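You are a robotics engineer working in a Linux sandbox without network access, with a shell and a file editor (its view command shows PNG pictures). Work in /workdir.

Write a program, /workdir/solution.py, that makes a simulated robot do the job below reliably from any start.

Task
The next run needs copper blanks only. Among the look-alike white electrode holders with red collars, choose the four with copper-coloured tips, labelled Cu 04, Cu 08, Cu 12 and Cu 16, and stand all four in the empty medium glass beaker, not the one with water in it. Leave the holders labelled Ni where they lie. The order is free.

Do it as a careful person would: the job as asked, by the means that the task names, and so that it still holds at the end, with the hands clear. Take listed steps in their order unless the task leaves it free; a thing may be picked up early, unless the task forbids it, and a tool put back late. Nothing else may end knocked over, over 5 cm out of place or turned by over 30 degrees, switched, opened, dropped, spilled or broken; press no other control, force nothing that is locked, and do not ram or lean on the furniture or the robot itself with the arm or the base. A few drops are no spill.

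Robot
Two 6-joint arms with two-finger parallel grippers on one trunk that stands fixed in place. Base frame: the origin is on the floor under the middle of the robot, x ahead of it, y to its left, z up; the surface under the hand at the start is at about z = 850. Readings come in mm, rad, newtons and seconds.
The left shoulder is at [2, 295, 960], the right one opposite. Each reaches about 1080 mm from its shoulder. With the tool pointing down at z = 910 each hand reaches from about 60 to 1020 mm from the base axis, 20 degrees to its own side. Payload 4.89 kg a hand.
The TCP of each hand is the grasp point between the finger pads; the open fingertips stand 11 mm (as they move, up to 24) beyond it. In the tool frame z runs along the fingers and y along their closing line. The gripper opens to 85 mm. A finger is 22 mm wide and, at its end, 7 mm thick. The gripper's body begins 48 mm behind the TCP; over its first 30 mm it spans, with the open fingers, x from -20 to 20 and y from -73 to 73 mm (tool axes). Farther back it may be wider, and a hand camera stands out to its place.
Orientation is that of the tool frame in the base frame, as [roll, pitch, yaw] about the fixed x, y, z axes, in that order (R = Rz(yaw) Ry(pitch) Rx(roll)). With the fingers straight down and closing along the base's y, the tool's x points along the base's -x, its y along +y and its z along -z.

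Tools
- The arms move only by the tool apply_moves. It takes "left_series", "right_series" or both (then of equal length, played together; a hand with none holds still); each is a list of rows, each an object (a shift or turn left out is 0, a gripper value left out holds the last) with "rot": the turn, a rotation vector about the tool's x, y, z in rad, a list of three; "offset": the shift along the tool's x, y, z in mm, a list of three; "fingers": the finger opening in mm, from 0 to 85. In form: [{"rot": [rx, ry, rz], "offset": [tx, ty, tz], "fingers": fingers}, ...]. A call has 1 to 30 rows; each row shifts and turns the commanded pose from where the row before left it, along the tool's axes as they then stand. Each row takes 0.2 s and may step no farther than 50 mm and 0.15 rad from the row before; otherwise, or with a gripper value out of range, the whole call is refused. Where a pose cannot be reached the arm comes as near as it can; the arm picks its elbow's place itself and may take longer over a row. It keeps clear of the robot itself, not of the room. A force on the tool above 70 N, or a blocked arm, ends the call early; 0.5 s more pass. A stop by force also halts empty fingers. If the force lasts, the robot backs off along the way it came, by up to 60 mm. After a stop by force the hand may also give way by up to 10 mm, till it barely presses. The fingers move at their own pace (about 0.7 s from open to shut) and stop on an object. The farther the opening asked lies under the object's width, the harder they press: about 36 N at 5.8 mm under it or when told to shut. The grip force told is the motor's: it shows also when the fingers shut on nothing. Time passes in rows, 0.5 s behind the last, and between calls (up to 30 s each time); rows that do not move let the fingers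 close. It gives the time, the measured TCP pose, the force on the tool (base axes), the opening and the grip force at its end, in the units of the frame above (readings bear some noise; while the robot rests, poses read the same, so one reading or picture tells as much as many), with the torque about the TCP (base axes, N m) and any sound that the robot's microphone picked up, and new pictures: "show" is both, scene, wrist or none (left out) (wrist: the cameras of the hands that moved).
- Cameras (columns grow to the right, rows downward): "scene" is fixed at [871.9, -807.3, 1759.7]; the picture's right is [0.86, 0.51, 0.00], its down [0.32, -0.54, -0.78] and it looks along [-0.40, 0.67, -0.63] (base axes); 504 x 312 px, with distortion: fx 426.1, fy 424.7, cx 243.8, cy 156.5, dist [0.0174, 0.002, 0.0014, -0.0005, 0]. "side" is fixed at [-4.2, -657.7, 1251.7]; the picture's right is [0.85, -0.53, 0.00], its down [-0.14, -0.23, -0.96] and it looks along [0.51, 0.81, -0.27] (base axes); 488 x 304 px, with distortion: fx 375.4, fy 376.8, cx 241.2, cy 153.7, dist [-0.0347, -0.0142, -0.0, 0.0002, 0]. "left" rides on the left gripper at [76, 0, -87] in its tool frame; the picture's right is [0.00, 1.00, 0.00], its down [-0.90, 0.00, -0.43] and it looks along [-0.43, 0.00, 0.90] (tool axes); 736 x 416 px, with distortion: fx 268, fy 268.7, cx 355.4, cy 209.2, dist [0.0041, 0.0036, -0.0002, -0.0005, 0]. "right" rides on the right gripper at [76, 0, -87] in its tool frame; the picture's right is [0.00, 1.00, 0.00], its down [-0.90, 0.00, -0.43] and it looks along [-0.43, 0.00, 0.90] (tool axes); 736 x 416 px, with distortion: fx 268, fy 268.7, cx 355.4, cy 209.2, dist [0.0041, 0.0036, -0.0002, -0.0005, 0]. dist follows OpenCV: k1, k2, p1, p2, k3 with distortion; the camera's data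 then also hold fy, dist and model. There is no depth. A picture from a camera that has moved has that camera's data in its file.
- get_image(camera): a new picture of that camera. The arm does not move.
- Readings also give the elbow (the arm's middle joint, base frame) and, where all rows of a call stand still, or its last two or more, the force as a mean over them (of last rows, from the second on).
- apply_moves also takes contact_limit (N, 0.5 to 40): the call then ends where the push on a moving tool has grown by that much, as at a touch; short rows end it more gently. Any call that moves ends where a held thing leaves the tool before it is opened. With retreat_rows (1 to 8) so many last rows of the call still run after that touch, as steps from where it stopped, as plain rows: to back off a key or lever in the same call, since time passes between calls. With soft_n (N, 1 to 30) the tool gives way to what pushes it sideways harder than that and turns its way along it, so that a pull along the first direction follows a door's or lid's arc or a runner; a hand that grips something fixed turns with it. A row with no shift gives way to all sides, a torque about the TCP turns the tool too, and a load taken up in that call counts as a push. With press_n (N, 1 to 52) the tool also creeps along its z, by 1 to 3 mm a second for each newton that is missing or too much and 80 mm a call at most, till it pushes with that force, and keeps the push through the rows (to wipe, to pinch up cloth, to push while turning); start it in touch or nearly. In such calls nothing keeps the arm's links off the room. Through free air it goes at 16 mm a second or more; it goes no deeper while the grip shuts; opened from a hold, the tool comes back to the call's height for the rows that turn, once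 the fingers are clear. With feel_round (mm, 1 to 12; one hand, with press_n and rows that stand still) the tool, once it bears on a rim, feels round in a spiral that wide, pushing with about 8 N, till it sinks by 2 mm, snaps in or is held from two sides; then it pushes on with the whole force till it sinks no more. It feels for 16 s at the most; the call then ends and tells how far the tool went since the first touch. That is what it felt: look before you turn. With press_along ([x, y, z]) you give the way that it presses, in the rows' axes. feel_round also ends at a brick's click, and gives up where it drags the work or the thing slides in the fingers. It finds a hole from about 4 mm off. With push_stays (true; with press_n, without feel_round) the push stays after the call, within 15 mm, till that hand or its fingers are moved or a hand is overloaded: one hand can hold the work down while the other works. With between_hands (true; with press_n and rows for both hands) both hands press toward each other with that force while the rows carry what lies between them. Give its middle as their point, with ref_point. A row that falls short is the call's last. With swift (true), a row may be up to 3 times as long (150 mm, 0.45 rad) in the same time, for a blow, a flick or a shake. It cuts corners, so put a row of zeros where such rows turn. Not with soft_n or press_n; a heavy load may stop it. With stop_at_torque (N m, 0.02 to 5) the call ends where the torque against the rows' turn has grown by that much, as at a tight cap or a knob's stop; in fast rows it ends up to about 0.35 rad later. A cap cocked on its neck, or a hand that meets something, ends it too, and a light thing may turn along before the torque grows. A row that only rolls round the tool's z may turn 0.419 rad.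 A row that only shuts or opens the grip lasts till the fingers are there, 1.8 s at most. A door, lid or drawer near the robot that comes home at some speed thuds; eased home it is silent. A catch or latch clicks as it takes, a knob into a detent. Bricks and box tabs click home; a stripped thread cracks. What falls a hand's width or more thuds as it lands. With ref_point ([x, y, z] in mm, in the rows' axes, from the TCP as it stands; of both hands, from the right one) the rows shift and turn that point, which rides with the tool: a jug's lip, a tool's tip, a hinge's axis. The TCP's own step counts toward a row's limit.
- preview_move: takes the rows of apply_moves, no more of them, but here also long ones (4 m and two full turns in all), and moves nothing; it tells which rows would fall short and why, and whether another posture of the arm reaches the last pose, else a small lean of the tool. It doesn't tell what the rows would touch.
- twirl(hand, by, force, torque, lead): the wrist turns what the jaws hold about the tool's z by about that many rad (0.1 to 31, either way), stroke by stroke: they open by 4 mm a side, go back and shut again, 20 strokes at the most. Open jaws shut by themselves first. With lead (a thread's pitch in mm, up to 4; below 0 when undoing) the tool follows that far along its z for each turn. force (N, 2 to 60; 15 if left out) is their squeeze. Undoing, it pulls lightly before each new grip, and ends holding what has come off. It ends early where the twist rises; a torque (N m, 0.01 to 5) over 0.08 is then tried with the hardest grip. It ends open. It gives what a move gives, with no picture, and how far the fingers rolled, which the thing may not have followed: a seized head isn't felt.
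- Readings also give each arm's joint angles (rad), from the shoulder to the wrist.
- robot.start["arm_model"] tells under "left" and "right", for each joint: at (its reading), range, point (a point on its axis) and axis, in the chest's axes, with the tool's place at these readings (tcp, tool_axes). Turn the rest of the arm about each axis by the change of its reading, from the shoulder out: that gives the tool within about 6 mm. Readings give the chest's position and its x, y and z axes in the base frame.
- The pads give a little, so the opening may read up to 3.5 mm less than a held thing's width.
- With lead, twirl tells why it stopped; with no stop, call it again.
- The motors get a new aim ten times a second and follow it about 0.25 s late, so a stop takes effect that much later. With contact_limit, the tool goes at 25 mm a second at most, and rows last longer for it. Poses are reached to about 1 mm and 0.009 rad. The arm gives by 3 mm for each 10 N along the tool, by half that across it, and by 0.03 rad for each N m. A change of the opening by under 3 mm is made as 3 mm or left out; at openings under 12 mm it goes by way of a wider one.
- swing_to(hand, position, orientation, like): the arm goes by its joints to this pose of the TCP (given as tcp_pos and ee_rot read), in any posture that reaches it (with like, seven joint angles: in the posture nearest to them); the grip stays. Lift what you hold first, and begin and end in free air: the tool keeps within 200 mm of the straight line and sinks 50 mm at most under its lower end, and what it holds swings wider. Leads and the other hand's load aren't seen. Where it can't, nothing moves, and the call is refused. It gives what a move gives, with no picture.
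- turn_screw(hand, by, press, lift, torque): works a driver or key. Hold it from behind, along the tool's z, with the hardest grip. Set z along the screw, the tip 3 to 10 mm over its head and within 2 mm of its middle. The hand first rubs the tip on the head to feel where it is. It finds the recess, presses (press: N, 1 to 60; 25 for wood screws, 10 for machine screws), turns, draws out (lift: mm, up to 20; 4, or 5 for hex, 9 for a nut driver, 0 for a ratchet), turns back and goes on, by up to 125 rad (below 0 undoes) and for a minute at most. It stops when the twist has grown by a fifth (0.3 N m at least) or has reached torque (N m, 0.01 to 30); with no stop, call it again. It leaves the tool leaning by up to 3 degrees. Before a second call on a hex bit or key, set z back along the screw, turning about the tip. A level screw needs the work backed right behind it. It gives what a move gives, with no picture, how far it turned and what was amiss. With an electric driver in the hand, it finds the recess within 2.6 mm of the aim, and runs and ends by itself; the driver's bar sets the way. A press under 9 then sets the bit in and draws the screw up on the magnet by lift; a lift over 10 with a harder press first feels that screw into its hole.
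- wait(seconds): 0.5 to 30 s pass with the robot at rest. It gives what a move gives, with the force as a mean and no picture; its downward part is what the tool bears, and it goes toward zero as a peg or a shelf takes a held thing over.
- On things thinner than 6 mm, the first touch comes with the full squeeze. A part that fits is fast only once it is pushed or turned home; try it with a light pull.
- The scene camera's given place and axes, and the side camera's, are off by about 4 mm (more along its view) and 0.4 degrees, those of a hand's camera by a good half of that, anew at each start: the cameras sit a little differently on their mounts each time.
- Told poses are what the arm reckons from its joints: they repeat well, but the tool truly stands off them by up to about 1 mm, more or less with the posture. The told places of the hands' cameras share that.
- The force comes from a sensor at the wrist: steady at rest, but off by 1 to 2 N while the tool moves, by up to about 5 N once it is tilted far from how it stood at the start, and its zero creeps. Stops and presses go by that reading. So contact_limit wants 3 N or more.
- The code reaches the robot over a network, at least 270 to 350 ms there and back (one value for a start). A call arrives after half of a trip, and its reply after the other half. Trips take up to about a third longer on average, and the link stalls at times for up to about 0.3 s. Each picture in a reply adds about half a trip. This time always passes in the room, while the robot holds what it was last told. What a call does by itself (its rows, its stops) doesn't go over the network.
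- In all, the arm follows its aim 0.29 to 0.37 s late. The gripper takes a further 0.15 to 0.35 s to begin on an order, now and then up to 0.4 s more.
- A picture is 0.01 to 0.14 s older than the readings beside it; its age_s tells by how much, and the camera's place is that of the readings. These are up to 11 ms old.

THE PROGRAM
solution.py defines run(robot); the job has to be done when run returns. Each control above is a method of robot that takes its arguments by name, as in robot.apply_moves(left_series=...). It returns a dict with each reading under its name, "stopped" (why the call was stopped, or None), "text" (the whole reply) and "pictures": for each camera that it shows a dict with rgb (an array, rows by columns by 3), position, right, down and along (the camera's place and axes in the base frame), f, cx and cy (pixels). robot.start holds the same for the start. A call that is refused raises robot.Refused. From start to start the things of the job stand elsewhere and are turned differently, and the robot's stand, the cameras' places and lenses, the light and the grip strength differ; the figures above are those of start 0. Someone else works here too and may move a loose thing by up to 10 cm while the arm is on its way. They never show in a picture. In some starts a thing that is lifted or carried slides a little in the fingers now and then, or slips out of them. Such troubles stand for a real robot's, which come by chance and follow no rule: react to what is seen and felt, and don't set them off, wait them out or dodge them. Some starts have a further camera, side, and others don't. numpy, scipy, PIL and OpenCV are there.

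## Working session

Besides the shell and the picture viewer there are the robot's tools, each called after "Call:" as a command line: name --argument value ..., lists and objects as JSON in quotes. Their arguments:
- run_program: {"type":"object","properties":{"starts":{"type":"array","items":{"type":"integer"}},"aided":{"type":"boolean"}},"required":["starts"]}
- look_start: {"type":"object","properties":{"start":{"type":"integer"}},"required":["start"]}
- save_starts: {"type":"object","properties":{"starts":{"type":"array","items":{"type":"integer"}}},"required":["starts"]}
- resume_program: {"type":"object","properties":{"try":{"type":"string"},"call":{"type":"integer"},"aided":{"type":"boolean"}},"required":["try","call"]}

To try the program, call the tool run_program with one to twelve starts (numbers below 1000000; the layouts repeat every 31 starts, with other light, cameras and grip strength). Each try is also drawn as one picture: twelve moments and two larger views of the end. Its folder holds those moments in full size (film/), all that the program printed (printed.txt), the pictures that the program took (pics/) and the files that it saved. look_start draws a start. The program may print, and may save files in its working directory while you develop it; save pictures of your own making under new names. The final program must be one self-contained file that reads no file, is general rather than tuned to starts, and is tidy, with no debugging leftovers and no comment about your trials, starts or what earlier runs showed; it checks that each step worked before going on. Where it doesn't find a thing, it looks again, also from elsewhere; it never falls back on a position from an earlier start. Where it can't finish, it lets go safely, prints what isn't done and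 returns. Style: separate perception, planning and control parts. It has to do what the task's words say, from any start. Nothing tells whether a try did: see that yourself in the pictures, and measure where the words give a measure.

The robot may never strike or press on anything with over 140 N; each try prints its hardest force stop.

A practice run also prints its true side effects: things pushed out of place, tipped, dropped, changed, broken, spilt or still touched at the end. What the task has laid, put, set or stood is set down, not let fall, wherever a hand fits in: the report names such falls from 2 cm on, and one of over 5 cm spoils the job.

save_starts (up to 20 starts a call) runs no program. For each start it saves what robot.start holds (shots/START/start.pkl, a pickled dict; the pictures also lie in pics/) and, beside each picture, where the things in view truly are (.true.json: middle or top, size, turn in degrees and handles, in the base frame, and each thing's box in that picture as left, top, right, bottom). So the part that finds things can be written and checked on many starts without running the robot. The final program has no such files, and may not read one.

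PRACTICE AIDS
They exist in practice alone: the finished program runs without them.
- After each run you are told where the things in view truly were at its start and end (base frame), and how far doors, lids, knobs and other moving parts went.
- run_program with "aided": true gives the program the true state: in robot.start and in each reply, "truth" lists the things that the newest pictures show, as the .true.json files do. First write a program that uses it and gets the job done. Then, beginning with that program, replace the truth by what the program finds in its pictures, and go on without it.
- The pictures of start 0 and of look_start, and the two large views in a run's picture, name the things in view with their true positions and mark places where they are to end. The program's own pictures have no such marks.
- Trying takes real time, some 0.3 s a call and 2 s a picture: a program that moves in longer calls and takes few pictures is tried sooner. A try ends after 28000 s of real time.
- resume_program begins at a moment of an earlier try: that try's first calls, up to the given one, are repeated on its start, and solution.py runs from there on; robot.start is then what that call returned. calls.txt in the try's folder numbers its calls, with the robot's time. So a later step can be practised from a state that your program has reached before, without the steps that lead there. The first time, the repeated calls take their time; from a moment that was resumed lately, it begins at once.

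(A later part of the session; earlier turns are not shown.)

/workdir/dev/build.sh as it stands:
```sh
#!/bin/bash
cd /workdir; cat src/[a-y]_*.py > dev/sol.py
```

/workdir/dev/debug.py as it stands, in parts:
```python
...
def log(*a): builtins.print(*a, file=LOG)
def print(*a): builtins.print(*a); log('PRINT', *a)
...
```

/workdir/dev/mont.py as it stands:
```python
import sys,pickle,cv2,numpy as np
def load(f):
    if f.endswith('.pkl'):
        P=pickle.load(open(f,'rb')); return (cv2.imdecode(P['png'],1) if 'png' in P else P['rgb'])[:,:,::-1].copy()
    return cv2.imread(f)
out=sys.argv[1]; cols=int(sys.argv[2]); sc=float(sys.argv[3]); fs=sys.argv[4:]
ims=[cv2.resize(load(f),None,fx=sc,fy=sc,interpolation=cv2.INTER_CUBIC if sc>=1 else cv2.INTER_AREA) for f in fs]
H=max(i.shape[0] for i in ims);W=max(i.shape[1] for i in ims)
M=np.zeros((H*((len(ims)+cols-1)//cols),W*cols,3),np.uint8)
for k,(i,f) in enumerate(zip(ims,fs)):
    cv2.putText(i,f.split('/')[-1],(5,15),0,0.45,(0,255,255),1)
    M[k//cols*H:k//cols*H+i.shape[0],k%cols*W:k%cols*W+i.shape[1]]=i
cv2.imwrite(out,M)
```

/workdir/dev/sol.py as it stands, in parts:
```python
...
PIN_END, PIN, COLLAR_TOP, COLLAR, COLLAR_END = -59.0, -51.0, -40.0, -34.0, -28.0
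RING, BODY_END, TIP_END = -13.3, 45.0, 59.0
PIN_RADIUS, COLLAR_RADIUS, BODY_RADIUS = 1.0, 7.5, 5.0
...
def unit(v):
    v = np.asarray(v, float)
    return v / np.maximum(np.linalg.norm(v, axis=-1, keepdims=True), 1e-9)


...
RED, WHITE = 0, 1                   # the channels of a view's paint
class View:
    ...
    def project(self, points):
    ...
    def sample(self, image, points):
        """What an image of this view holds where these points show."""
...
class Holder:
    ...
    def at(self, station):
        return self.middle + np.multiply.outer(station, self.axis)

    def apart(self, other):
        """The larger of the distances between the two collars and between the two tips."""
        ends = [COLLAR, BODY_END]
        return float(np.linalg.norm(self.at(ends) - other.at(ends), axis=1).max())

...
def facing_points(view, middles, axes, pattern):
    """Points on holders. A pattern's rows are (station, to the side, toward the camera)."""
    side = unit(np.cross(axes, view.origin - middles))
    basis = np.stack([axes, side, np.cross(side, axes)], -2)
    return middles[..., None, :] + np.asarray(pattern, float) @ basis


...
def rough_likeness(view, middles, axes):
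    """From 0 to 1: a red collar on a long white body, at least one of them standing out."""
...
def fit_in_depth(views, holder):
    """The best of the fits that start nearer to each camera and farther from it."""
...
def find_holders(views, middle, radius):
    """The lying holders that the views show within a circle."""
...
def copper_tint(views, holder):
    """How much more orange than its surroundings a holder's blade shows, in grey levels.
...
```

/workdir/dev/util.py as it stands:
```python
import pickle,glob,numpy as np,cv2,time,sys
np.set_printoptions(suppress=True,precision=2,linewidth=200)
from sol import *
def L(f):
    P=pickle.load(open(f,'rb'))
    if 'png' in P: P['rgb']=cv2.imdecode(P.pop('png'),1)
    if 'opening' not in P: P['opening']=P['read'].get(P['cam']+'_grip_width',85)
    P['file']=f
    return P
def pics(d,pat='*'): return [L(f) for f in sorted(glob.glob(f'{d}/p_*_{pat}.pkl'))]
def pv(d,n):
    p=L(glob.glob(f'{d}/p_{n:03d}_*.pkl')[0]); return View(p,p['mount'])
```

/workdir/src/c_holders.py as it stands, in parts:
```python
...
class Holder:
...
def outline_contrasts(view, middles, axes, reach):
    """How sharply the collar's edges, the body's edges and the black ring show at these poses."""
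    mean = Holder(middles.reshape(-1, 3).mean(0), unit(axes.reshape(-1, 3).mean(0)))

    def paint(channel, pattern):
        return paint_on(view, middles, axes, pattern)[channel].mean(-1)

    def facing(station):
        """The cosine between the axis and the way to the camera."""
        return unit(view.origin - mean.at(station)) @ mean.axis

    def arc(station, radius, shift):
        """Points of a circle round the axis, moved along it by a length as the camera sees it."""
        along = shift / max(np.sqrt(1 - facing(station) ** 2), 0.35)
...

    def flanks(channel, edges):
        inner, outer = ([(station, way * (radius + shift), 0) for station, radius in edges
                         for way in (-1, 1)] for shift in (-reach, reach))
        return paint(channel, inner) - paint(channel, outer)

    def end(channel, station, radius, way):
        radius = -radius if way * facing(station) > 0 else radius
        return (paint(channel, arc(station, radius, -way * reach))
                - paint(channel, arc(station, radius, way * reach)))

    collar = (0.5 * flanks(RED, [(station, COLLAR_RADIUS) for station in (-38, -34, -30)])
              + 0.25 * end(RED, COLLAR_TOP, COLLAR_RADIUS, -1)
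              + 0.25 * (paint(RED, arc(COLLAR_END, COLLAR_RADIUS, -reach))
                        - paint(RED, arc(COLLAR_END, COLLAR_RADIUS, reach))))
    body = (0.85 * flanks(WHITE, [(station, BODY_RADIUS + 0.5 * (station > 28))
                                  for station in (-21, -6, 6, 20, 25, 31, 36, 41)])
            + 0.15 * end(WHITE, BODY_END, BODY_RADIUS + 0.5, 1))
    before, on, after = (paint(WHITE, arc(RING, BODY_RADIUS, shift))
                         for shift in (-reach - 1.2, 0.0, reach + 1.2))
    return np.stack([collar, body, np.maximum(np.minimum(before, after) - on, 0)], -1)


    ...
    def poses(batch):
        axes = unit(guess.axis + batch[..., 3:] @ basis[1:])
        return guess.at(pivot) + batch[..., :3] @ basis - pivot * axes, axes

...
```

```bash
cd /workdir; dev/build.sh; cp dev/sol.py solution.py; python3 dev/brief.py runs/012_start94 runs/012_start81 runs/012_start98 | cut -c1-260; ls runs/012_start94 | head -150 | tr '\n' ' '
```

```text
runs/012_start94 
  SURVEY n0 touch9. <MOVED beaker [546. -38. 945.] [628. -57. 945.]> 
  P cu15.71 left,1,0,-3,30 <MOVED holder [682. 146. 866.] [ 0.1 -1.  -0. ]> 
  P cu15.25 left,1,0,0,30 <MOVED holder [ 452. -157.  856.] [ 0.3 -0.9 -0. ]> 
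  SURVEY n0 
  P cu13.87 left,1,0,0,30 H S n0 room4.3/inf touch4.49 n1 
  P cu14.78 left,-1,0,-3,30 H S n1 room4.3/16.8 touch6.95 n2 
  P cu15.49 righ,1,0,0,30 H S n2 room4.3/8.8 touch3.75 n3 
  SURVEY rim[0.32,0.25,0.24] n3 <Setback: no further copper holder was found.> REC 
  SURVEY rim[0.44] n3 
  P cu0.00 
  P cu0.00 
  P cu0.00 
  P cu0.00 
  P <A holder is not where it was seen; it will be looked for again.> 
  P cu1.76 
  P <A holder is not where it was seen; it will be looked for again.> 
  P cu0.00 
  P <A holder is not where it was seen; it will be looked for again.> 
  P cu0.13 
  P cu0.00 
  SURVEY rim[0.32] n3 
  P cu0.00 
  P cu-0.02 
  SURVEY rim[0.28,0.25] n3 
  P cu-0.12 
  SURVEY ABORT ABORT tilts 7 8 7
runs/012_start81 
  SURVEY n0 touch9. <MOVED beaker [512.   2. 945.] [557. -68. 945.]> 
  P cu17.39 left,1,0,-3,30 touch-1.14 <MOVED holder [626.  84. 867.] [-0.1 -1.  -0. ]> 
  P cu18.48 righ,1,10,0,30 <MOVED holder [ 646. -153.  866.] [-0.3 -0.9 -0. ]> 
  SURVEY n0 
  P cu14.61 left,1,0,0,30 H S n0 room4.3/inf touch6. n1 
  P cu16.43 righ,1,0,0,30 H S n1 room4.3/15.7 touch5.05 n2 
  P cu17.77 left,1,0,0,30 H S n2 room4.3/9.2 touch5.62 n3 
  P <A holder is not where it was seen; it will be looked for again.> 
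  P <A holder is not where it was seen; it will be looked for again.> 
  P cu0.00 
  P cu0.00 
  P cu0.00 
  SURVEY n3 <Setback: no further copper holder was found.> REC 
  SURVEY n3 
  P cu0.00 
  P cu0.00 
  P <A holder is not where it was seen; it will be looked for again.> 
  P <A holder is not where it was seen; it will be looked for again.> 
  P cu0.00 
  P cu0.00 
  P cu0.00 
  P cu1.02 
  P cu0.00 
  P <A holder is not where it was seen; it will be looked for again.> 
  P cu0.00 
  P cu0.00 
  P <A holder is not where it was seen; it will be looked for again.> 
  P cu22.03 righ,1,0,0,30 H S n3 room4.5/5.1 touch5.58 n4 <Done: 4 copper holders stand in the beaker.> tilts 7 9 7 7
runs/012_start98 
  SURVEY n0 touch9.1 <MOVED beaker [550. 183. 945.] [627. 211. 945.]> 
  P cu17.84 righ,1,0,-3,30 <MOVED holder [574. -12. 866.] [-0.3  0.9 -0. ]> 
  P cu17.24 righ,1,0,0,30 <MOVED holder [ 367. -160.  856.] [ 1.  -0.2 -0. ]> 
  SURVEY rim[0.39] rim[0.41] n1 
  P cu34.88 rim[0.37] righ,1,0,0,30 H {353.8 heard: thud, thud} {353.8 stopped in row 30 (right hand): the held thing left the tool; the commanded pose is now the measured one} <Setback: the right hand stopped on its way: stopped in row 30 (right hand): the he
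  SURVEY rim[0.42,0.22] rim[0.4] n1 
  P cu33.49 righ,1,0,0,30 H S rim[0.43] n1 room4.0/5.7 touch4.45 rim[0.39] n2 
  P cu21.48 righ,1,0,0,30 H S rim[0.44] n2 room4.6/8.9 touch4.69 rim[] n2 <Setback: the holder does not show in the beaker.> REC 
  SURVEY rim[0.38] rim[0.36] n3 
  P cu19.85 rim[] left,1,35,7,30 LAY touch2.69 
  P cu40.56 righ,1,0,0,30 H S rim[0.39] n3 room4.0/-1.0 touch4.03 rim[] n3 <Setback: the holder does not show in the beaker.> REC 
  SURVEY rim[0.33,0.22] rim[] n3 
  P cu13.19 rim[] righ,1,0,0,30 H S ABORT LAY ABORT tilts 0 5 9 8
calls.txt film film.png log.txt p_001_survey.pkl p_002_survey.pkl p_003_survey.pkl p_004_survey.pkl p_005_survey.pkl p_006_survey.pkl p_007_survey.pkl p_008_survey.pkl p_009_survey.pkl p_010_survey.pkl p_011_survey.pkl p_012_survey.pkl p_013_survey.pkl p_014_survey.pkl p_015_survey.pkl p_016_survey.pkl p_017_survey.pkl p_018_survey.pkl p_019_fetch.pkl p_020_fetch.pkl p_021_fetch.pkl p_022_fetch.pkl p_023_fetch.pkl p_024_fetch.pkl p_025_fetch.pkl p_026_fetch.pkl p_027_fetch.pkl p_028_fetch.pkl p_029_survey.pkl p_030_survey.pkl p_031_survey.pkl p_032_survey.pkl p_033_survey.pkl p_034_survey.pkl p_035_survey.pkl p_036_survey.pkl p_037_survey.pkl p_038_survey.pkl p_039_survey.pkl p_040_survey.pkl p_041_survey.pkl p_042_survey.pkl p_043_survey.pkl p_044_survey.pkl p_045_survey.pkl p_046_survey.pkl p_047_fetch.pkl p_048_fetch.pkl p_049_fetch.pkl p_050_hand_over.pkl p_051_hand_over.pkl p_052_hand_over.pkl p_053_hand_over.pkl p_054_stand.pkl p_055_stand.pkl p_056_stand.pkl p_057_stand.pkl p_058_stand.pkl p_059_fetch.pkl p_060_fetch.pkl p_061_fetch.pkl p_062_fetch.pkl p_063_fetch.pkl p_064_hand_over.pkl p_065_hand_over.pkl p_066_hand_over.pkl p_067_hand_over.pkl p_068_stand.pkl p_069_stand.pkl p_070_stand.pkl p_071_stand.pkl p_072_stand.pkl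 p_073_fetch.pkl p_074_fetch.pkl p_075_fetch.pkl p_076_fetch.pkl p_077_fetch.pkl p_078_hand_over.pkl p_079_hand_over.pkl p_080_hand_over.pkl p_081_hand_over.pkl p_082_stand.pkl p_083_stand.pkl p_084_stand.pkl p_085_stand.pkl p_086_stand.pkl p_087_survey.pkl p_088_survey.pkl p_089_survey.pkl p_090_survey.pkl p_091_survey.pkl p_092_survey.pkl p_093_survey.pkl p_094_survey.pkl p_095_survey.pkl p_096_survey.pkl p_097_survey.pkl p_098_survey.pkl p_099_survey.pkl p_100_survey.pkl p_101_survey.pkl p_102_survey.pkl p_103_survey.pkl p_104_survey.pkl p_105_survey.pkl p_106_survey.pkl p_107_survey.pkl p_108_survey.pkl p_109_survey.pkl p_110_survey.pkl p_111_survey.pkl p_112_survey.pkl p_113_survey.pkl p_114_survey.pkl p_115_survey.pkl p_116_survey.pkl p_117_survey.pkl p_118_survey.pkl p_119_survey.pkl p_120_survey.pkl p_121_survey.pkl p_122_survey.pkl p_123_fetch.pkl p_124_fetch.pkl p_125_fetch.pkl p_126_fetch.pkl p_127_fetch.pkl p_128_fetch.pkl p_129_fetch.pkl p_130_fetch.pkl p_131_fetch.pkl p_132_fetch.pkl p_133_fetch.pkl p_134_fetch.pkl p_135_fetch.pkl p_136_fetch.pkl p_137_fetch.pkl p_138_fetch.pkl p_139_fetch.pkl p_140_fetch.pkl p_141_fetch.pkl p_142_survey.pkl p_143_survey.pkl p_144_survey.pkl p_145_survey.pkl p_146_survey.pkl 
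```

```bash
cd /workdir; d=runs/012_start94; python3 dev/mont.py view/m94.png 2 1.2 $d/p_092_survey.pkl $d/p_093_survey.pkl $d/p_094_survey.pkl $d/p_100_survey.pkl
```

```text
(no output)
```

View /workdir/view/m94.png

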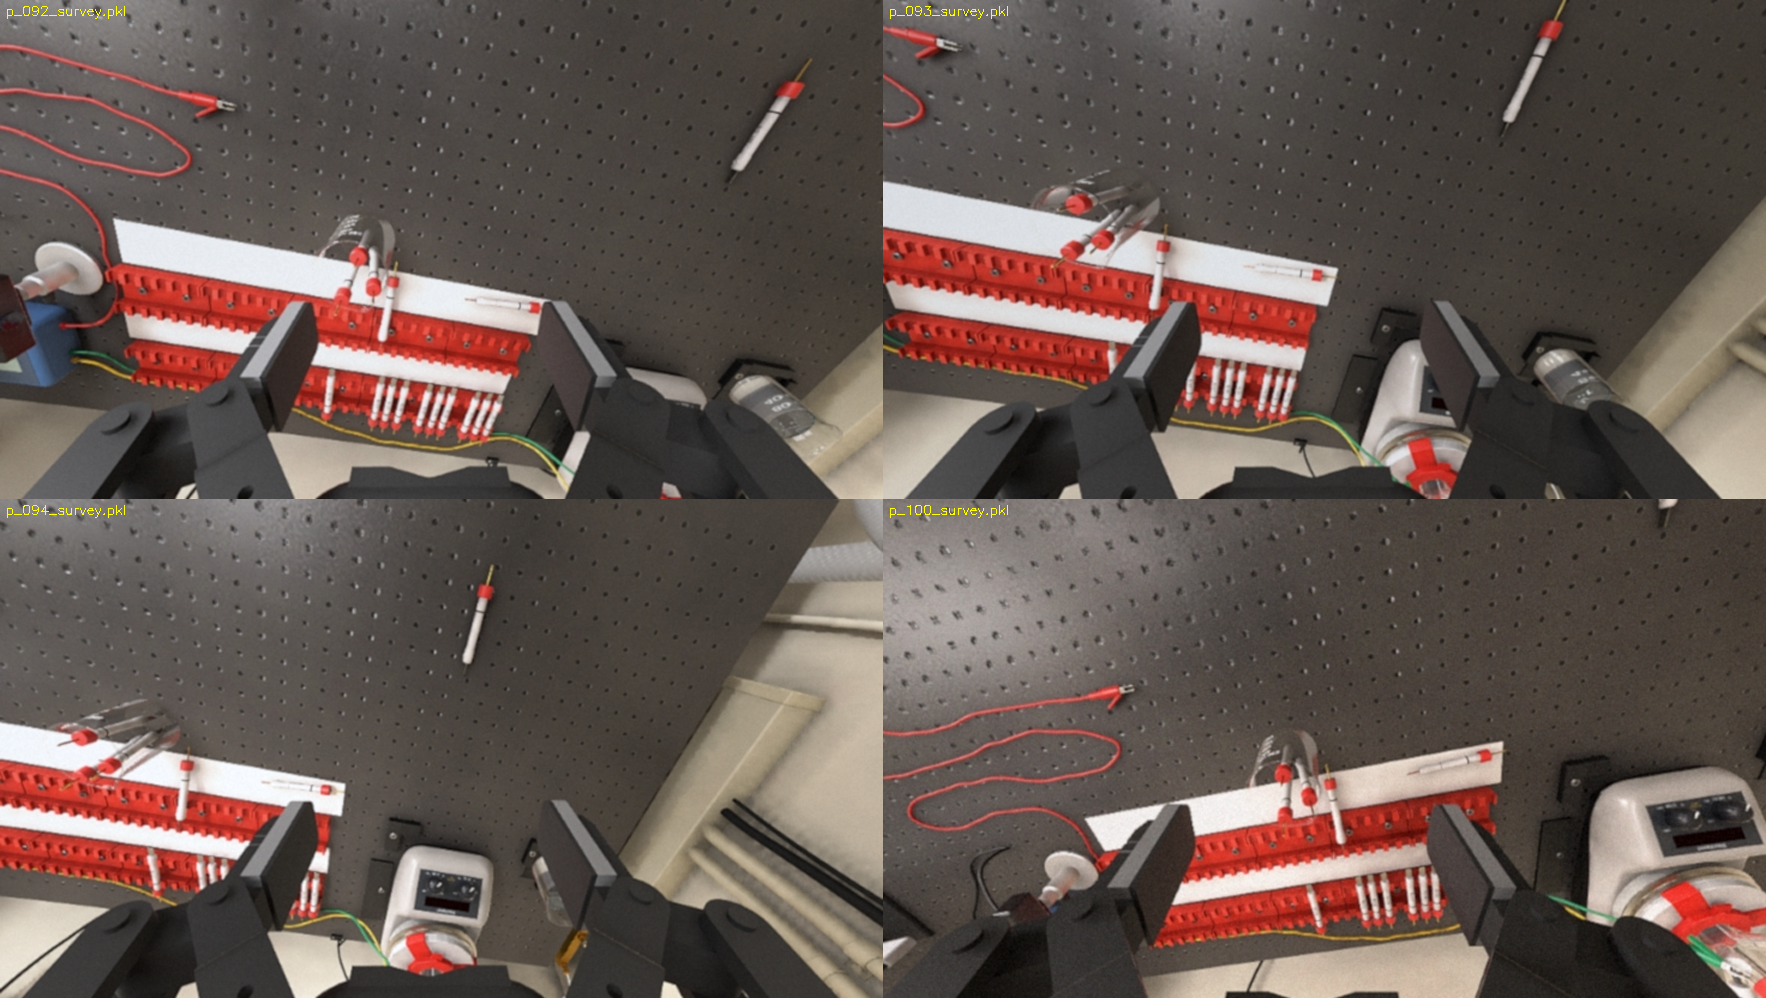

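```bash
cd /workdir; cat > dev/t_paper.py <<'E'
from util import *
import sol
cases=[('runs/012_start94',(29,44),(683,147)),('runs/012_start94',(87,102),(683,147)),('runs/012_start94',(105,120),(683,147))]
P=pics('runs/012_start81','survey'); n=[int(p['file'].split('_')[-2]) for p in P]; print(n)
starts=[a for a in n if a-1 not in n]
for s in starts[1:]: cases+=[('runs/012_start81',(s,s+15),(646,-153)),('runs/012_start81',(s,s+15),(626,84))]
_f=sol.fit_holder
def f(views,guess,**k):
    r=_f(views,guess,**k); print('     fit',guess.middle,guess.axis,'->',r[0].middle,r[0].axis,r[1],[round(float(rough_likeness(v,r[0].middle,r[0].axis)),2) for v in views]); return r
sol.fit_holder=f
for d,(a,b),c in cases:
    V=[pv(d,i) for i in range(a,b+1)]
    print(d,a,c)
    H=find_holders(V,np.array([*c,850.]),50)
    print('  ',[(h.middle.round(),round(copper_tint(V,h),1)) for h in H])
E
python3 dev/t_paper.py
```

```text
[1, 2, 3, 4, 5, 6, 7, 8, 9, 10, 11, 12, 13, 14, 15, 16, 17, 18, 29, 30, 31, 32, 33, 34, 35, 36, 37, 38, 39, 40, 41, 42, 43, 44, 45, 46, 97, 98, 99, 100, 101, 102, 103, 104, 105, 106, 107, 108, 109, 110, 111, 112, 113, 114, 115, 116, 117, 118, 119, 120, 121, 122, 123, 124, 125, 126, 127, 128, 129, 130, 131, 132]
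runs/012_start94 29 (683, 147)
     fit [670.5  145.55 857.95] [-0.   -0.96 -0.3 ] -> [675.86 147.06 853.05] [-0.07 -0.99 -0.12] [0.84 0.17 0.15] [0.35, 0.34, 0.35, 0.46]
     fit [700.23 172.36 867.95] [-0.48  0.83 -0.3 ] -> [700.3  168.58 866.82] [-0.53  0.82 -0.23] [0.12 0.19 0.  ] [0.0, 0.01, 0.57, 0.02]
     fit [696.04 159.3  856.98] [-0.87  0.5  -0.03] -> [699.07 157.9  853.7 ] [-0.87  0.49  0.03] [0.16 0.15 0.  ] [0.25, 0.13, 0.15, 0.16]
   [(array([676., 147., 853.]), 0.0)]
runs/012_start94 87 (683, 147)
     fit [680.06 145.94 847.95] [ 0.08 -0.95 -0.3 ] -> [679.28 147.39 849.9 ] [-0.05 -0.99 -0.14] [0.89 0.13 0.17] [0.3, 0.4, 0.38, 0.46]
     fit [706.36 172.49 857.95] [-0.4   0.87 -0.3 ] -> [711.93 163.74 857.55] [-0.41  0.9  -0.13] [0.19 0.19 0.  ] [0.01, 0.27, 0.05, 0.12]
     fit [670.37 142.1  857.95] [ 0.08 -0.95 -0.3 ] -> [678.29 147.11 850.61] [-0.08 -0.99 -0.11] [0.86 0.15 0.16] [0.33, 0.47, 0.37, 0.49]
     fit [700.28 180.88 857.95] [-0.68  0.68 -0.3 ] -> [702.15 182.84 865.62] [-0.52  0.57 -0.63] [0.2  0.22 0.  ] [0.04, 0.15, 0.07, 0.0]
     fit [681.62 185.36 888.05] [-0.94  0.17  0.3 ] -> [683.37 183.73 870.94] [-0.98  0.05  0.19] [0.2  0.17 0.  ] [0.0, 0.42, 0.0, 0.68]
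   [(array([679., 147., 850.]), 0.0)]
runs/012_start94 105 (683, 147)
     fit [697.75 187.97 857.95] [-0.83  0.48 -0.3 ] -> [702.15 188.76 864.09] [-0.62  0.42 -0.66] [0.21 0.28 0.  ] [0.13, 0.03, 0.68, 0.7]
     fit [707.56 192.51 847.95] [ 0.87  0.4  -0.3 ] -> [710.08 192.82 856.89] [ 0.93  0.38 -0.01] [0.76 0.05 0.  ] [0.28, 0.15, 0.23, 0.2]
     fit [672.11 145.59 857.95] [-0.   -0.96 -0.3 ] -> [675.7  146.65 853.78] [-0.09 -0.99 -0.08] [0.91 0.17 0.15] [0.32, 0.37, 0.36, 0.35]
     fit [707.23 178.96 857.95] [-0.61  0.73 -0.3 ] -> [702.98 176.69 864.11] [-0.64  0.67 -0.38] [0.13 0.19 0.  ] [0.18, 0.0, 0.25, 0.42]
   [(array([676., 147., 854.]), 0.0)]
runs/012_start81 29 (646, -153)
     fit [ 634.8  -144.37  856.98] [-0.57 -0.82 -0.03] -> [ 641.61 -150.23  851.38] [-0.47 -0.88 -0.08] [0.67 0.07 0.15] [0.37, 0.37, 0.14, 0.09]
   [(array([ 642., -150.,  851.]), 0.0)]
runs/012_start81 29 (626, 84)
     fit [624.77  83.16 868.05] [-0.17 -0.94  0.3 ] -> [624.25  84.29 853.54] [-0.13 -0.99 -0.08] [0.57 0.19 0.25] [0.37, 0.36, 0.3, 0.11]
     fit [645.75  90.66 856.98] [-0.82  0.57 -0.03] -> [652.24  87.1  853.47] [-0.82  0.57 -0.06] [0.13 0.2  0.  ] [0.0, 0.0, 0.39, 0.22]
   [(array([624.,  84., 854.]), 11.8)]
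runs/012_start81 97 (646, -153)
     fit [ 634.62 -147.69  856.98] [-0.57 -0.82 -0.03] -> [ 636.65 -148.38  856.61] [-0.48 -0.87 -0.08] [0.74 0.1  0.16] [0.46, 0.38, 0.27, 0.14]
     fit [ 644.2  -180.09  856.98] [-0.91 -0.42 -0.03] -> [ 652.7  -176.16  850.6 ] [-0.86 -0.52 -0.02] [0.16 0.19 0.  ] [0.05, 0.01, 0.18, 0.12]
   [(array([ 637., -148.,  857.]), 0.0)]
runs/012_start81 97 (626, 84)
   []
```

```bash
cd /workdir; grep -A14 -E "^FETCH \[H\(\[ ?6[78].\.. +14" runs/012_start94/log.txt | grep -v " T " | cut -c1-200; grep -A14 -E "^FETCH \[H\(\[ ?6[234].\.. +(-1[45]|8)" runs/012_start81/log.txt | grep -v " T " | cut -c1-200
```

```text
FETCH [H([675.6 146.7 854.3] [-0.09 -0.99 -0.08])] t 880.1
   plan_grasp  -> Grasp(hand='left', flip=1, tilt=0, station=0.0, opening=30.0) 0.2s
   pic 140 left [ 548.7  184.  1004.2]
   pic 141 left [ 807.   159.5 1004.5]
   find_holders  -> [H([679.9 145.4 860.3] [ 0.05 -0.99  0.1 ])] 0.6s
   fit_in_depth  -> H([679.  145.5 858. ] [ 0.02 -1.    0.04]) 0.6s
   copper_tint  -> 0.00 0.0s
SURVEY [] t 888.6
   fit_mount  -> [-0.11 -0.05 -0.43 -0.    0.    0.  ] 0.4s
   fit_mount  -> [ 0.24 -0.81  4.74 -0.   -0.   -0.  ] 0.4s
   find_rims  -> [[630.56 -48.33 945.  ]] 4.0s
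   rimscore [0.32]
   find_rims  -> [[628.65 -49.43 945.  ]] 0.2s
--
FETCH [H([677.9 147.1 850.7] [-0.07 -0.99 -0.12])] t 981.0
   plan_grasp  -> Grasp(hand='left', flip=1, tilt=0, station=0.0, opening=30.0) 0.2s
   pic 162 left [ 549.8  181.8 1003.9]
   pic 163 left [ 809.3  162.4 1003.7]
   find_holders  -> [H([680.1 145.8 860.5] [ 0.06 -0.99  0.1 ])] 0.6s
   fit_in_depth  -> H([680.  145.8 860.3] [ 0.05 -0.99  0.09]) 0.7s
   copper_tint  -> -0.02 0.0s
SURVEY [] t 989.7
   fit_mount  -> [-0.3  -0.83 -0.93 -0.    0.    0.  ] 0.3s
   fit_mount  -> [-0.52 -1.04  5.01 -0.    0.   -0.  ] 0.3s
   find_rims  -> [[628.1  -49.35 945.  ] [821.83  21.83 945.  ]] 3.2s
   rimscore [0.28, 0.25]
   find_rims  -> [[628.38 -49.45 945.  ]] 0.2s
--
FETCH [H([678.9 147.4 850.7] [-0.05 -0.99 -0.14])] t 1056.1
   plan_grasp  -> Grasp(hand='left', flip=1, tilt=0, station=0.0, opening=30.0) 0.1s
   pic 182 left [ 549.6  178.6 1004.3]
   pic 183 left [ 809.4  165.6 1004.1]
   find_holders  -> [H([679.9 145.1 860.6] [ 0.05 -0.99  0.09])] 0.6s
   fit_in_depth  -> H([679.9 145.2 860.3] [ 0.05 -0.99  0.09]) 0.6s
   copper_tint  -> -0.12 0.0s
SURVEY [] t 1080.8
   fit_mount  -> [-0.22 -0.74 -0.57 -0.    0.    0.  ] 0.3s
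ABORT
FINISH [] t 1126.6
ABORT
FETCH [H([626.7  82.9 854.1] [-0.13 -0.99 -0.09])] t 303.9
   plan_grasp  -> Grasp(hand='left', flip=1, tilt=0, station=0.0, opening=30.0) 0.2s
   pic 47 left [ 500.6  125.4 1005.1]
   pic 48 left [ 759.    91.4 1004.8]
   find_holders  -> [H([625.7  82.8 856.1] [-0.14 -0.99 -0.05])] 0.7s
   fit_in_depth  -> H([625.7  82.8 856.2] [-0.14 -0.99 -0.05]) 0.7s
   copper_tint  -> 14.61 0.0s
   pic 49 left [ 582.7    0.5 1060.5]
   pic 50 left [ 582.5 -119.9 1060.1]
   find_rims  -> [[556.63 -60.98 945.  ]] 0.2s
   rimscore [0.7]
--
FETCH [H([ 639.1 -148.6  854.1] [-0.47 -0.88 -0.09])] t 979.3
   plan_grasp  -> Grasp(hand='right', flip=1, tilt=0, station=7.0, opening=30.0) 0.2s
   pic 159 right [ 765.  -189.  1004.6]
   pic 160 right [ 537.5  -64.8 1005.1]
   find_holders  -> [H([ 640.7 -148.   851.1] [-0.42 -0.89 -0.2 ])] 0.8s
   fit_in_depth  -> H([ 642.5 -150.7  857.3] [-0.35 -0.94 -0.01]) 0.6s
   copper_tint  -> 22.03 0.0s
   pic 161 right [ 582.4 -119.9 1060.1]
   pic 162 right [ 582.5   -1.2 1059.7]
   find_rims  -> [[557.38 -59.53 945.  ]] 0.2s
   rimscore [0.64]
```

```bash
cd /workdir; cat > dev/t_p2.py <<'E'
from util import *
rows=[]
for d,ns,h in [('runs/012_start94',(140,141),Holder(np.array([679,145.5,858.]),unit([0.02,-1,0.04]))),('runs/012_start81',(159,160),Holder(np.array([642.5,-150.7,857.3]),unit([-.35,-.94,-.01]))),('runs/012_start81',(47,48),Holder(np.array([625.7,82.8,856.2]),unit([-.14,-.99,-.05])))]:
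    r=[]
    for n in ns:
        v=pv(d,n); c=v.project(h.middle); S=5
        im=cv2.getRectSubPix(v.picture['rgb'],(170,70),tuple(c)); im=cv2.resize(im,None,fx=S,fy=S,interpolation=cv2.INTER_CUBIC)
        for p in v.project(h.at([PIN_END,COLLAR,RING,BODY_END,TIP_END])):
            q=(p-c+[84.5,34.5]+0.5)*S; cv2.circle(im,tuple(q.astype(int)),2,(0,200,0),-1)
        r.append(im)
        sides, stations = np.arange(-8.0, 8.1, 1), np.arange(BODY_END + 4, TIP_END - 1, 0.5)
        pattern = [(station, side, 0.0) for side in sides for station in stations]
        print(n, v.sample(v.rgb, facing_points(v, h.middle, h.axis, pattern)).reshape(len(sides), -1, 3).mean(1).T.round().astype(int))
    rows.append(np.hstack(r))
cv2.imwrite('view/p2.png',np.vstack(rows)[:,:,::-1])
E
python3 dev/t_p2.py
```

```text
140 [[209 208 208 207 210 200 178 191 200 200 201 204 206 208 210 210 210]
 [225 223 222 220 217 194 165 189 208 210 213 216 220 223 226 226 226]
 [239 237 235 232 226 193 160 193 219 222 226 229 233 236 240 241 240]]
141 [[162 171 195 201 201 203 206 207 208 210 208 209 209 184 104  78  81]
 [105 132 183 206 211 215 219 221 223 224 223 224 224 197 108  79  82]
 [ 77 116 185 217 224 229 233 236 237 239 239 240 240 210 115  82  85]]
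159 [[182 175 153 146 211 234 232 232 234 236 236 236 232 201 150 100  76]
 [188 178 145 130 207 241 242 243 245 250 252 254 250 215 157 103  77]
 [195 184 147 128 213 253 254 255 257 262 264 266 261 225 163 106  79]]
160 [[237 237 231 189 164 167 167 164 191 222 227 233 237 237 237 237 237]
 [254 250 227 156 114 113 115 120 169 223 238 246 253 257 260 260 260]
 [263 258 228 143  88  84  86  98 162 228 247 255 262 266 268 269 269]]
47 [[247 246 243 241 228 135  72  69  67  65  66  65  67  71  75  74  73]
 [258 257 252 247 222 111  43  42  42  43  54  62  66  70  74  73  72]
 [259 259 257 252 221 101  29  28  28  32  49  61  66  70  73  72  72]]
48 [[245 244 227 201 184 166  98  75 106 137 104  89  85  86  92 104 107]
 [257 256 236 207 188 169  94  59  76 111  95  90  88  88  95 108 111]
 [263 262 243 212 192 173  95  53  62  99  94  94  92  93 100 113 116]]
```

View /workdir/view/p2.png

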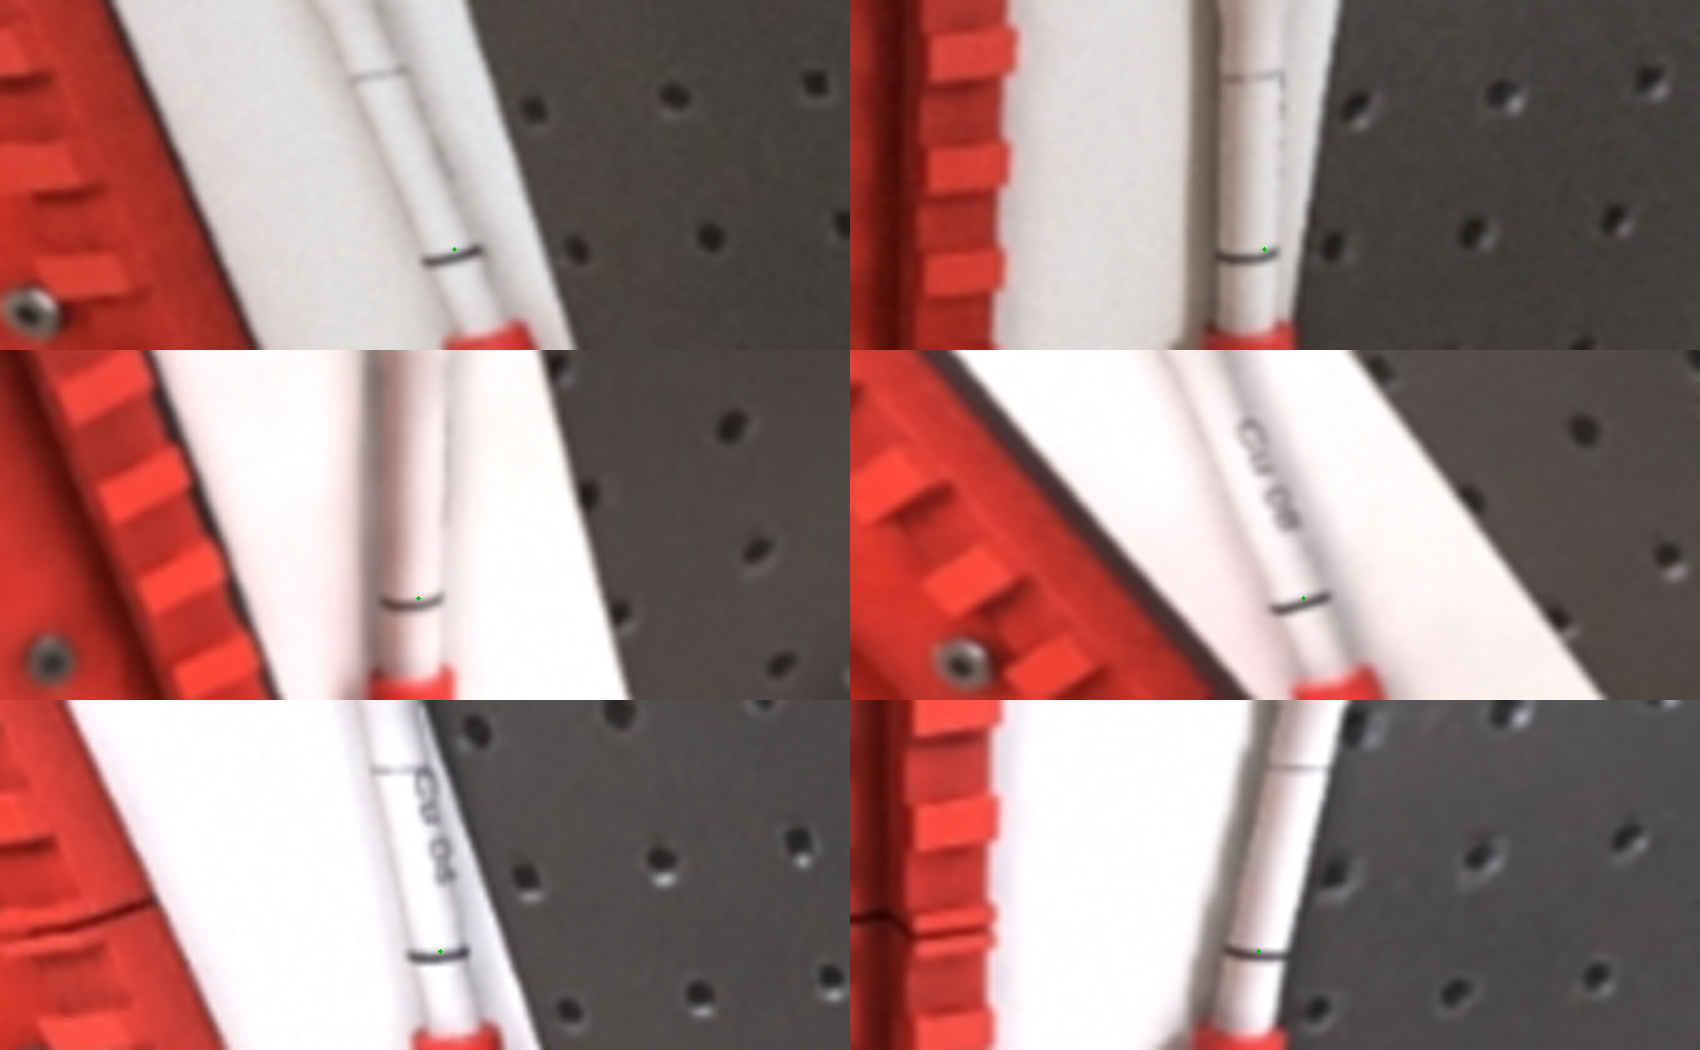

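```bash
cd /workdir; nproc; cp -r src dev/src_v3; cp dev/sol.py dev/sol_v3.py; cat > dev/t_reg.py <<'E'
# regression of the close look: python3 dev/t_reg.py out.pkl
from util import *
import re,os
from multiprocessing import Pool
cv2.setNumThreads(1)
def cases():
    for d in sorted(glob.glob('runs/00[7-9]_*')+glob.glob('runs/01[0-9]_*')):
        if not os.path.exists(d+'/log.txt'): continue
        Ls=open(d+'/log.txt').read().split('\n')
        for i,l in enumerate(Ls):
            if l.startswith('FETCH'):
                m=re.findall(r'\[([-\d. ]+)\]',l)
                if len(m)<2: continue
                ns=[]
                for k in Ls[i+1:]:
                    if 'find_holders' in k or k[:1].isupper(): break
                    if k.startswith('   pic'): ns.append(int(k.split()[1]))
                if ns: yield d,ns,[np.array(x.split(),float) for x in m[:2]]
def one(c):
    d,ns,g=c; guess=Holder(g[0],unit(g[1])); V=[pv(d,n) for n in ns]
    T=[t for t in (V[-1].picture.get('truth') or []) if t['name']=='electrode holder']
    t=min(T,key=lambda t:np.linalg.norm(t['centre']-guess.middle),default=None)
    h=min(find_holders(V,guess.at(COLLAR),20.0),key=guess.apart,default=None)
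    if h is None or h.apart(guess)>25: return d,ns,g,t,None,0
    h=fit_in_depth(V,h)
    return d,ns,g,t,(h.middle,h.axis),copper_tint(V,h)
if __name__=='__main__':
    with Pool(os.cpu_count()) as p: R=p.map(one,list(cases()))
    pickle.dump(R,open(sys.argv[1],'wb')); print(len(R))
E
time OMP_NUM_THREADS=1 OPENBLAS_NUM_THREADS=1 python3 dev/t_reg.py dev/reg_old.pkl; python3 -c "
import pickle;R=pickle.load(open('dev/reg_old.pkl','rb'));print(R[-1])"
```

```text
2
117
('runs/012_start98', [151, 152], [array([432. , 240.8, 855.1]), array([ 1.  ,  0.01, -0.05])], {'name': 'electrode holder', 'centre': [431.0, 240.0, 856.0], 'size': [15.0, 15.0, 118.0], 'yaw': -90.0, 'tilt': 88, 'foot_top_z': [847.0, 866.0]}, (array([431.62945797, 239.1000985 , 854.99984203]), array([ 0.99815537,  0.00338355, -0.06061696])), 13.194450378417969)
real	1m38.213s
user	3m7.267s
sys	0m5.204s
```

```bash
cd /workdir; python3 - <<'E'
s=open('src/c_holders.py').read()
old=s[s.index("    def flanks(channel, edges):"):s.index("    def end(channel")]
new='''    def flanks(channel, edges):
        """Two edges count for more than twice one, which may as well be that of a sheet."""
        one, other = (paint(channel, [(at, way * (radius - reach), 0) for at, radius in edges])
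                      - paint(channel, [(at, way * (radius + reach), 0) for at, radius in edges])
                      for way in (-1, 1))
        return 0.5 * (one + other) - 0.2 * np.abs(one - other)

    def blade(*sides):
        return paint(WHITE, [(station, side, 0) for station in (49, 52, 55) for side in sides])

'''
s=s.replace(old,new)
s=s.replace("""            + 0.15 * end(WHITE, BODY_END, BODY_RADIUS + 0.5, 1))
""","""            + 0.15 * end(WHITE, BODY_END, BODY_RADIUS + 0.5, 1)
            + 0.5 * np.maximum(np.minimum(blade(-7), blade(7))
                               - np.maximum(blade(-reach, 0, reach), 0.5), 0))
""")
s=s.replace('''    """How sharply the collar's edges, the body's edges and the black ring show at these poses."""
''','''    """How sharply the collar's edges, the body's edges and the black ring show at these poses.

    On a white ground the dark blade stands in for the body's edges.
    """
''')
open('src/c_holders.py','w').write(s)
E
dev/build.sh; cat > dev/t_regc.py <<'E'
from util import *
A,B=[pickle.load(open(f,'rb')) for f in sys.argv[1:3]]
def err(r):
    t=r[3]
    if r[4] is None or t is None: return np.full(4,np.nan)
    yaw=np.degrees(np.arctan2(r[4][1][1],r[4][1][0]))
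    return np.r_[r[4][0]-t['centre'],(yaw-t['yaw'])%180-90]
EA,EB=np.array([err(r) for r in A]),np.array([err(r) for r in B])
print('median abs',np.nanmedian(abs(EA),0),np.nanmedian(abs(EB),0)); print('p90',np.nanpercentile(abs(EA),90,0),np.nanpercentile(abs(EB),90,0))
for a,b,ea,eb in zip(A,B,EA,EB):
    if (a[4] is None)!=(b[4] is None) or np.nanmax(np.r_[abs(ea-eb),0])>1.3 or abs(a[5]-b[5])>2: print(a[0][5:],a[1],a[2][0].round(),ea.round(1),round(a[5],1),'|',eb.round(1),round(b[5],1))
print(sorted(round(b[5]) for b in B if b[4] is not None))
E
OMP_NUM_THREADS=1 OPENBLAS_NUM_THREADS=1 python3 dev/t_reg.py dev/reg_new.pkl; python3 dev/t_regc.py dev/reg_old.pkl dev/reg_new.pkl; python3 dev/t_paper.py | grep -v "0\.  \]" | tail -n +2
```

```text
117
median abs [0.71 0.74 0.67 0.25] [0.7  0.7  0.71 0.24]
p90 [2.35 1.59 1.76 2.64] [2.4  1.5  1.5  1.86]
011_start63 [72, 73] [679.  29. 856.] [0.5 1.  1.7 2. ] 18.1 | [0.7 0.9 2.3 2.2] 16.1
011_start63 [141, 142] [889. 181. 870.] [ 0.6  2.  -2.9  0. ] 0.0 | [-0.2  1.5 -1.4 -0.2] 0.0
012_start81 [135, 136] [838.  92. 870.] [  7.8   5.9 -19.   -0.2] 0.0 | [-2.7 -1.2  0.2 -0.5] 0.0
012_start81 [159, 160] [ 639. -149.  854.] [-1.5 -0.7  0.3 -3.8] 22.0 | [ 0.4 -0.6 -1.8 -0.7] 25.5
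012_start94 [127, 128] [889. 164. 870.] [-1.6  0.2 -2.   0.2] 0.0 | [-3.3 -0.4  0.7 -0.2] 0.0
012_start94 [129, 130] [888. -68. 869.] [ 0.9 -0.3 -1.1 -0.5] 0.0 | [-0.2 -0.8  0.8 -0.5] 0.0
012_start94 [140, 141] [676. 147. 854.] [-4.  -1.5  2.  -3.1] 0.0 | [-1.3 -0.6 -1.1  1.6] 25.7
012_start94 [160, 161] [881. 146. 875.] [-2.  -0.3 -0.4 -0.8] 0.0 | [-2.9 -0.5  1.  -0.7] 0.0
012_start94 [162, 163] [678. 147. 851.] [-3.  -1.2  4.3 -1. ] -0.0 | [-1.4 -0.1 -0.9  1.4] 27.0
012_start94 [182, 183] [679. 147. 851.] [-3.1 -1.8  4.3 -1.1] -0.1 | [-1.5 -0.7 -0.8  1.7] 27.5
[0, 0, 0, 0, 0, 0, 0, 0, 0, 0, 0, 0, 0, 0, 0, 0, 0, 0, 0, 0, 1, 2, 11, 12, 12, 12, 13, 13, 13, 13, 14, 14, 14, 14, 14, 14, 14, 14, 14, 14, 15, 15, 15, 15, 15, 15, 15, 15, 15, 15, 15, 15, 15, 16, 16, 16, 16, 16, 16, 16, 16, 16, 16, 16, 16, 16, 16, 16, 16, 17, 17, 17, 17, 17, 17, 17, 17, 17, 18, 18, 18, 18, 18, 18, 18, 18, 18, 18, 18, 18, 19, 20, 20, 21, 21, 22, 22, 25, 26, 27, 27, 28, 33, 35, 36, 40, 41]
runs/012_start94 29 (683, 147)
     fit [670.5  145.55 857.95] [-0.   -0.96 -0.3 ] -> [676.05 147.09 852.75] [-0.07 -0.99 -0.12] [0.84 0.11 0.15] [0.34, 0.34, 0.36, 0.46]
   [(array([676., 147., 853.]), 0.0)]
runs/012_start94 87 (683, 147)
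     fit [680.06 145.94 847.95] [ 0.08 -0.95 -0.3 ] -> [684.65 147.4  853.27] [ 0.11 -0.99 -0.04] [0.9  0.08 0.27] [0.3, 0.36, 0.31, 0.3]
     fit [670.37 142.1  857.95] [ 0.08 -0.95 -0.3 ] -> [678.58 147.2  850.37] [-0.07 -0.99 -0.12] [0.85 0.1  0.17] [0.32, 0.45, 0.38, 0.46]
   [(array([685., 147., 853.]), 14.2)]
runs/012_start94 105 (683, 147)
     fit [672.11 145.59 857.95] [-0.   -0.96 -0.3 ] -> [675.76 146.65 853.73] [-0.09 -0.99 -0.09] [0.9  0.12 0.15] [0.31, 0.37, 0.36, 0.35]
   [(array([676., 147., 854.]), 0.0)]
runs/012_start81 29 (646, -153)
     fit [ 634.8  -144.37  856.98] [-0.57 -0.82 -0.03] -> [ 643.24 -151.98  856.19] [-0.41 -0.91  0.06] [0.68 0.14 0.25] [0.3, 0.3, 0.0, 0.07]
   [(array([ 643., -152.,  856.]), 11.8)]
runs/012_start81 29 (626, 84)
     fit [624.77  83.16 868.05] [-0.17 -0.94  0.3 ] -> [623.82  84.22 853.69] [-0.15 -0.99 -0.08] [0.57 0.14 0.26] [0.4, 0.43, 0.3, 0.08]
   [(array([624.,  84., 854.]), 11.7)]
runs/012_start81 97 (646, -153)
     fit [ 634.62 -147.69  856.98] [-0.57 -0.82 -0.03] -> [ 636.64 -148.37  856.5 ] [-0.48 -0.87 -0.08] [0.7  0.09 0.16] [0.46, 0.39, 0.29, 0.15]
   [(array([ 637., -148.,  857.]), 0.0)]
runs/012_start81 97 (626, 84)
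   []
```

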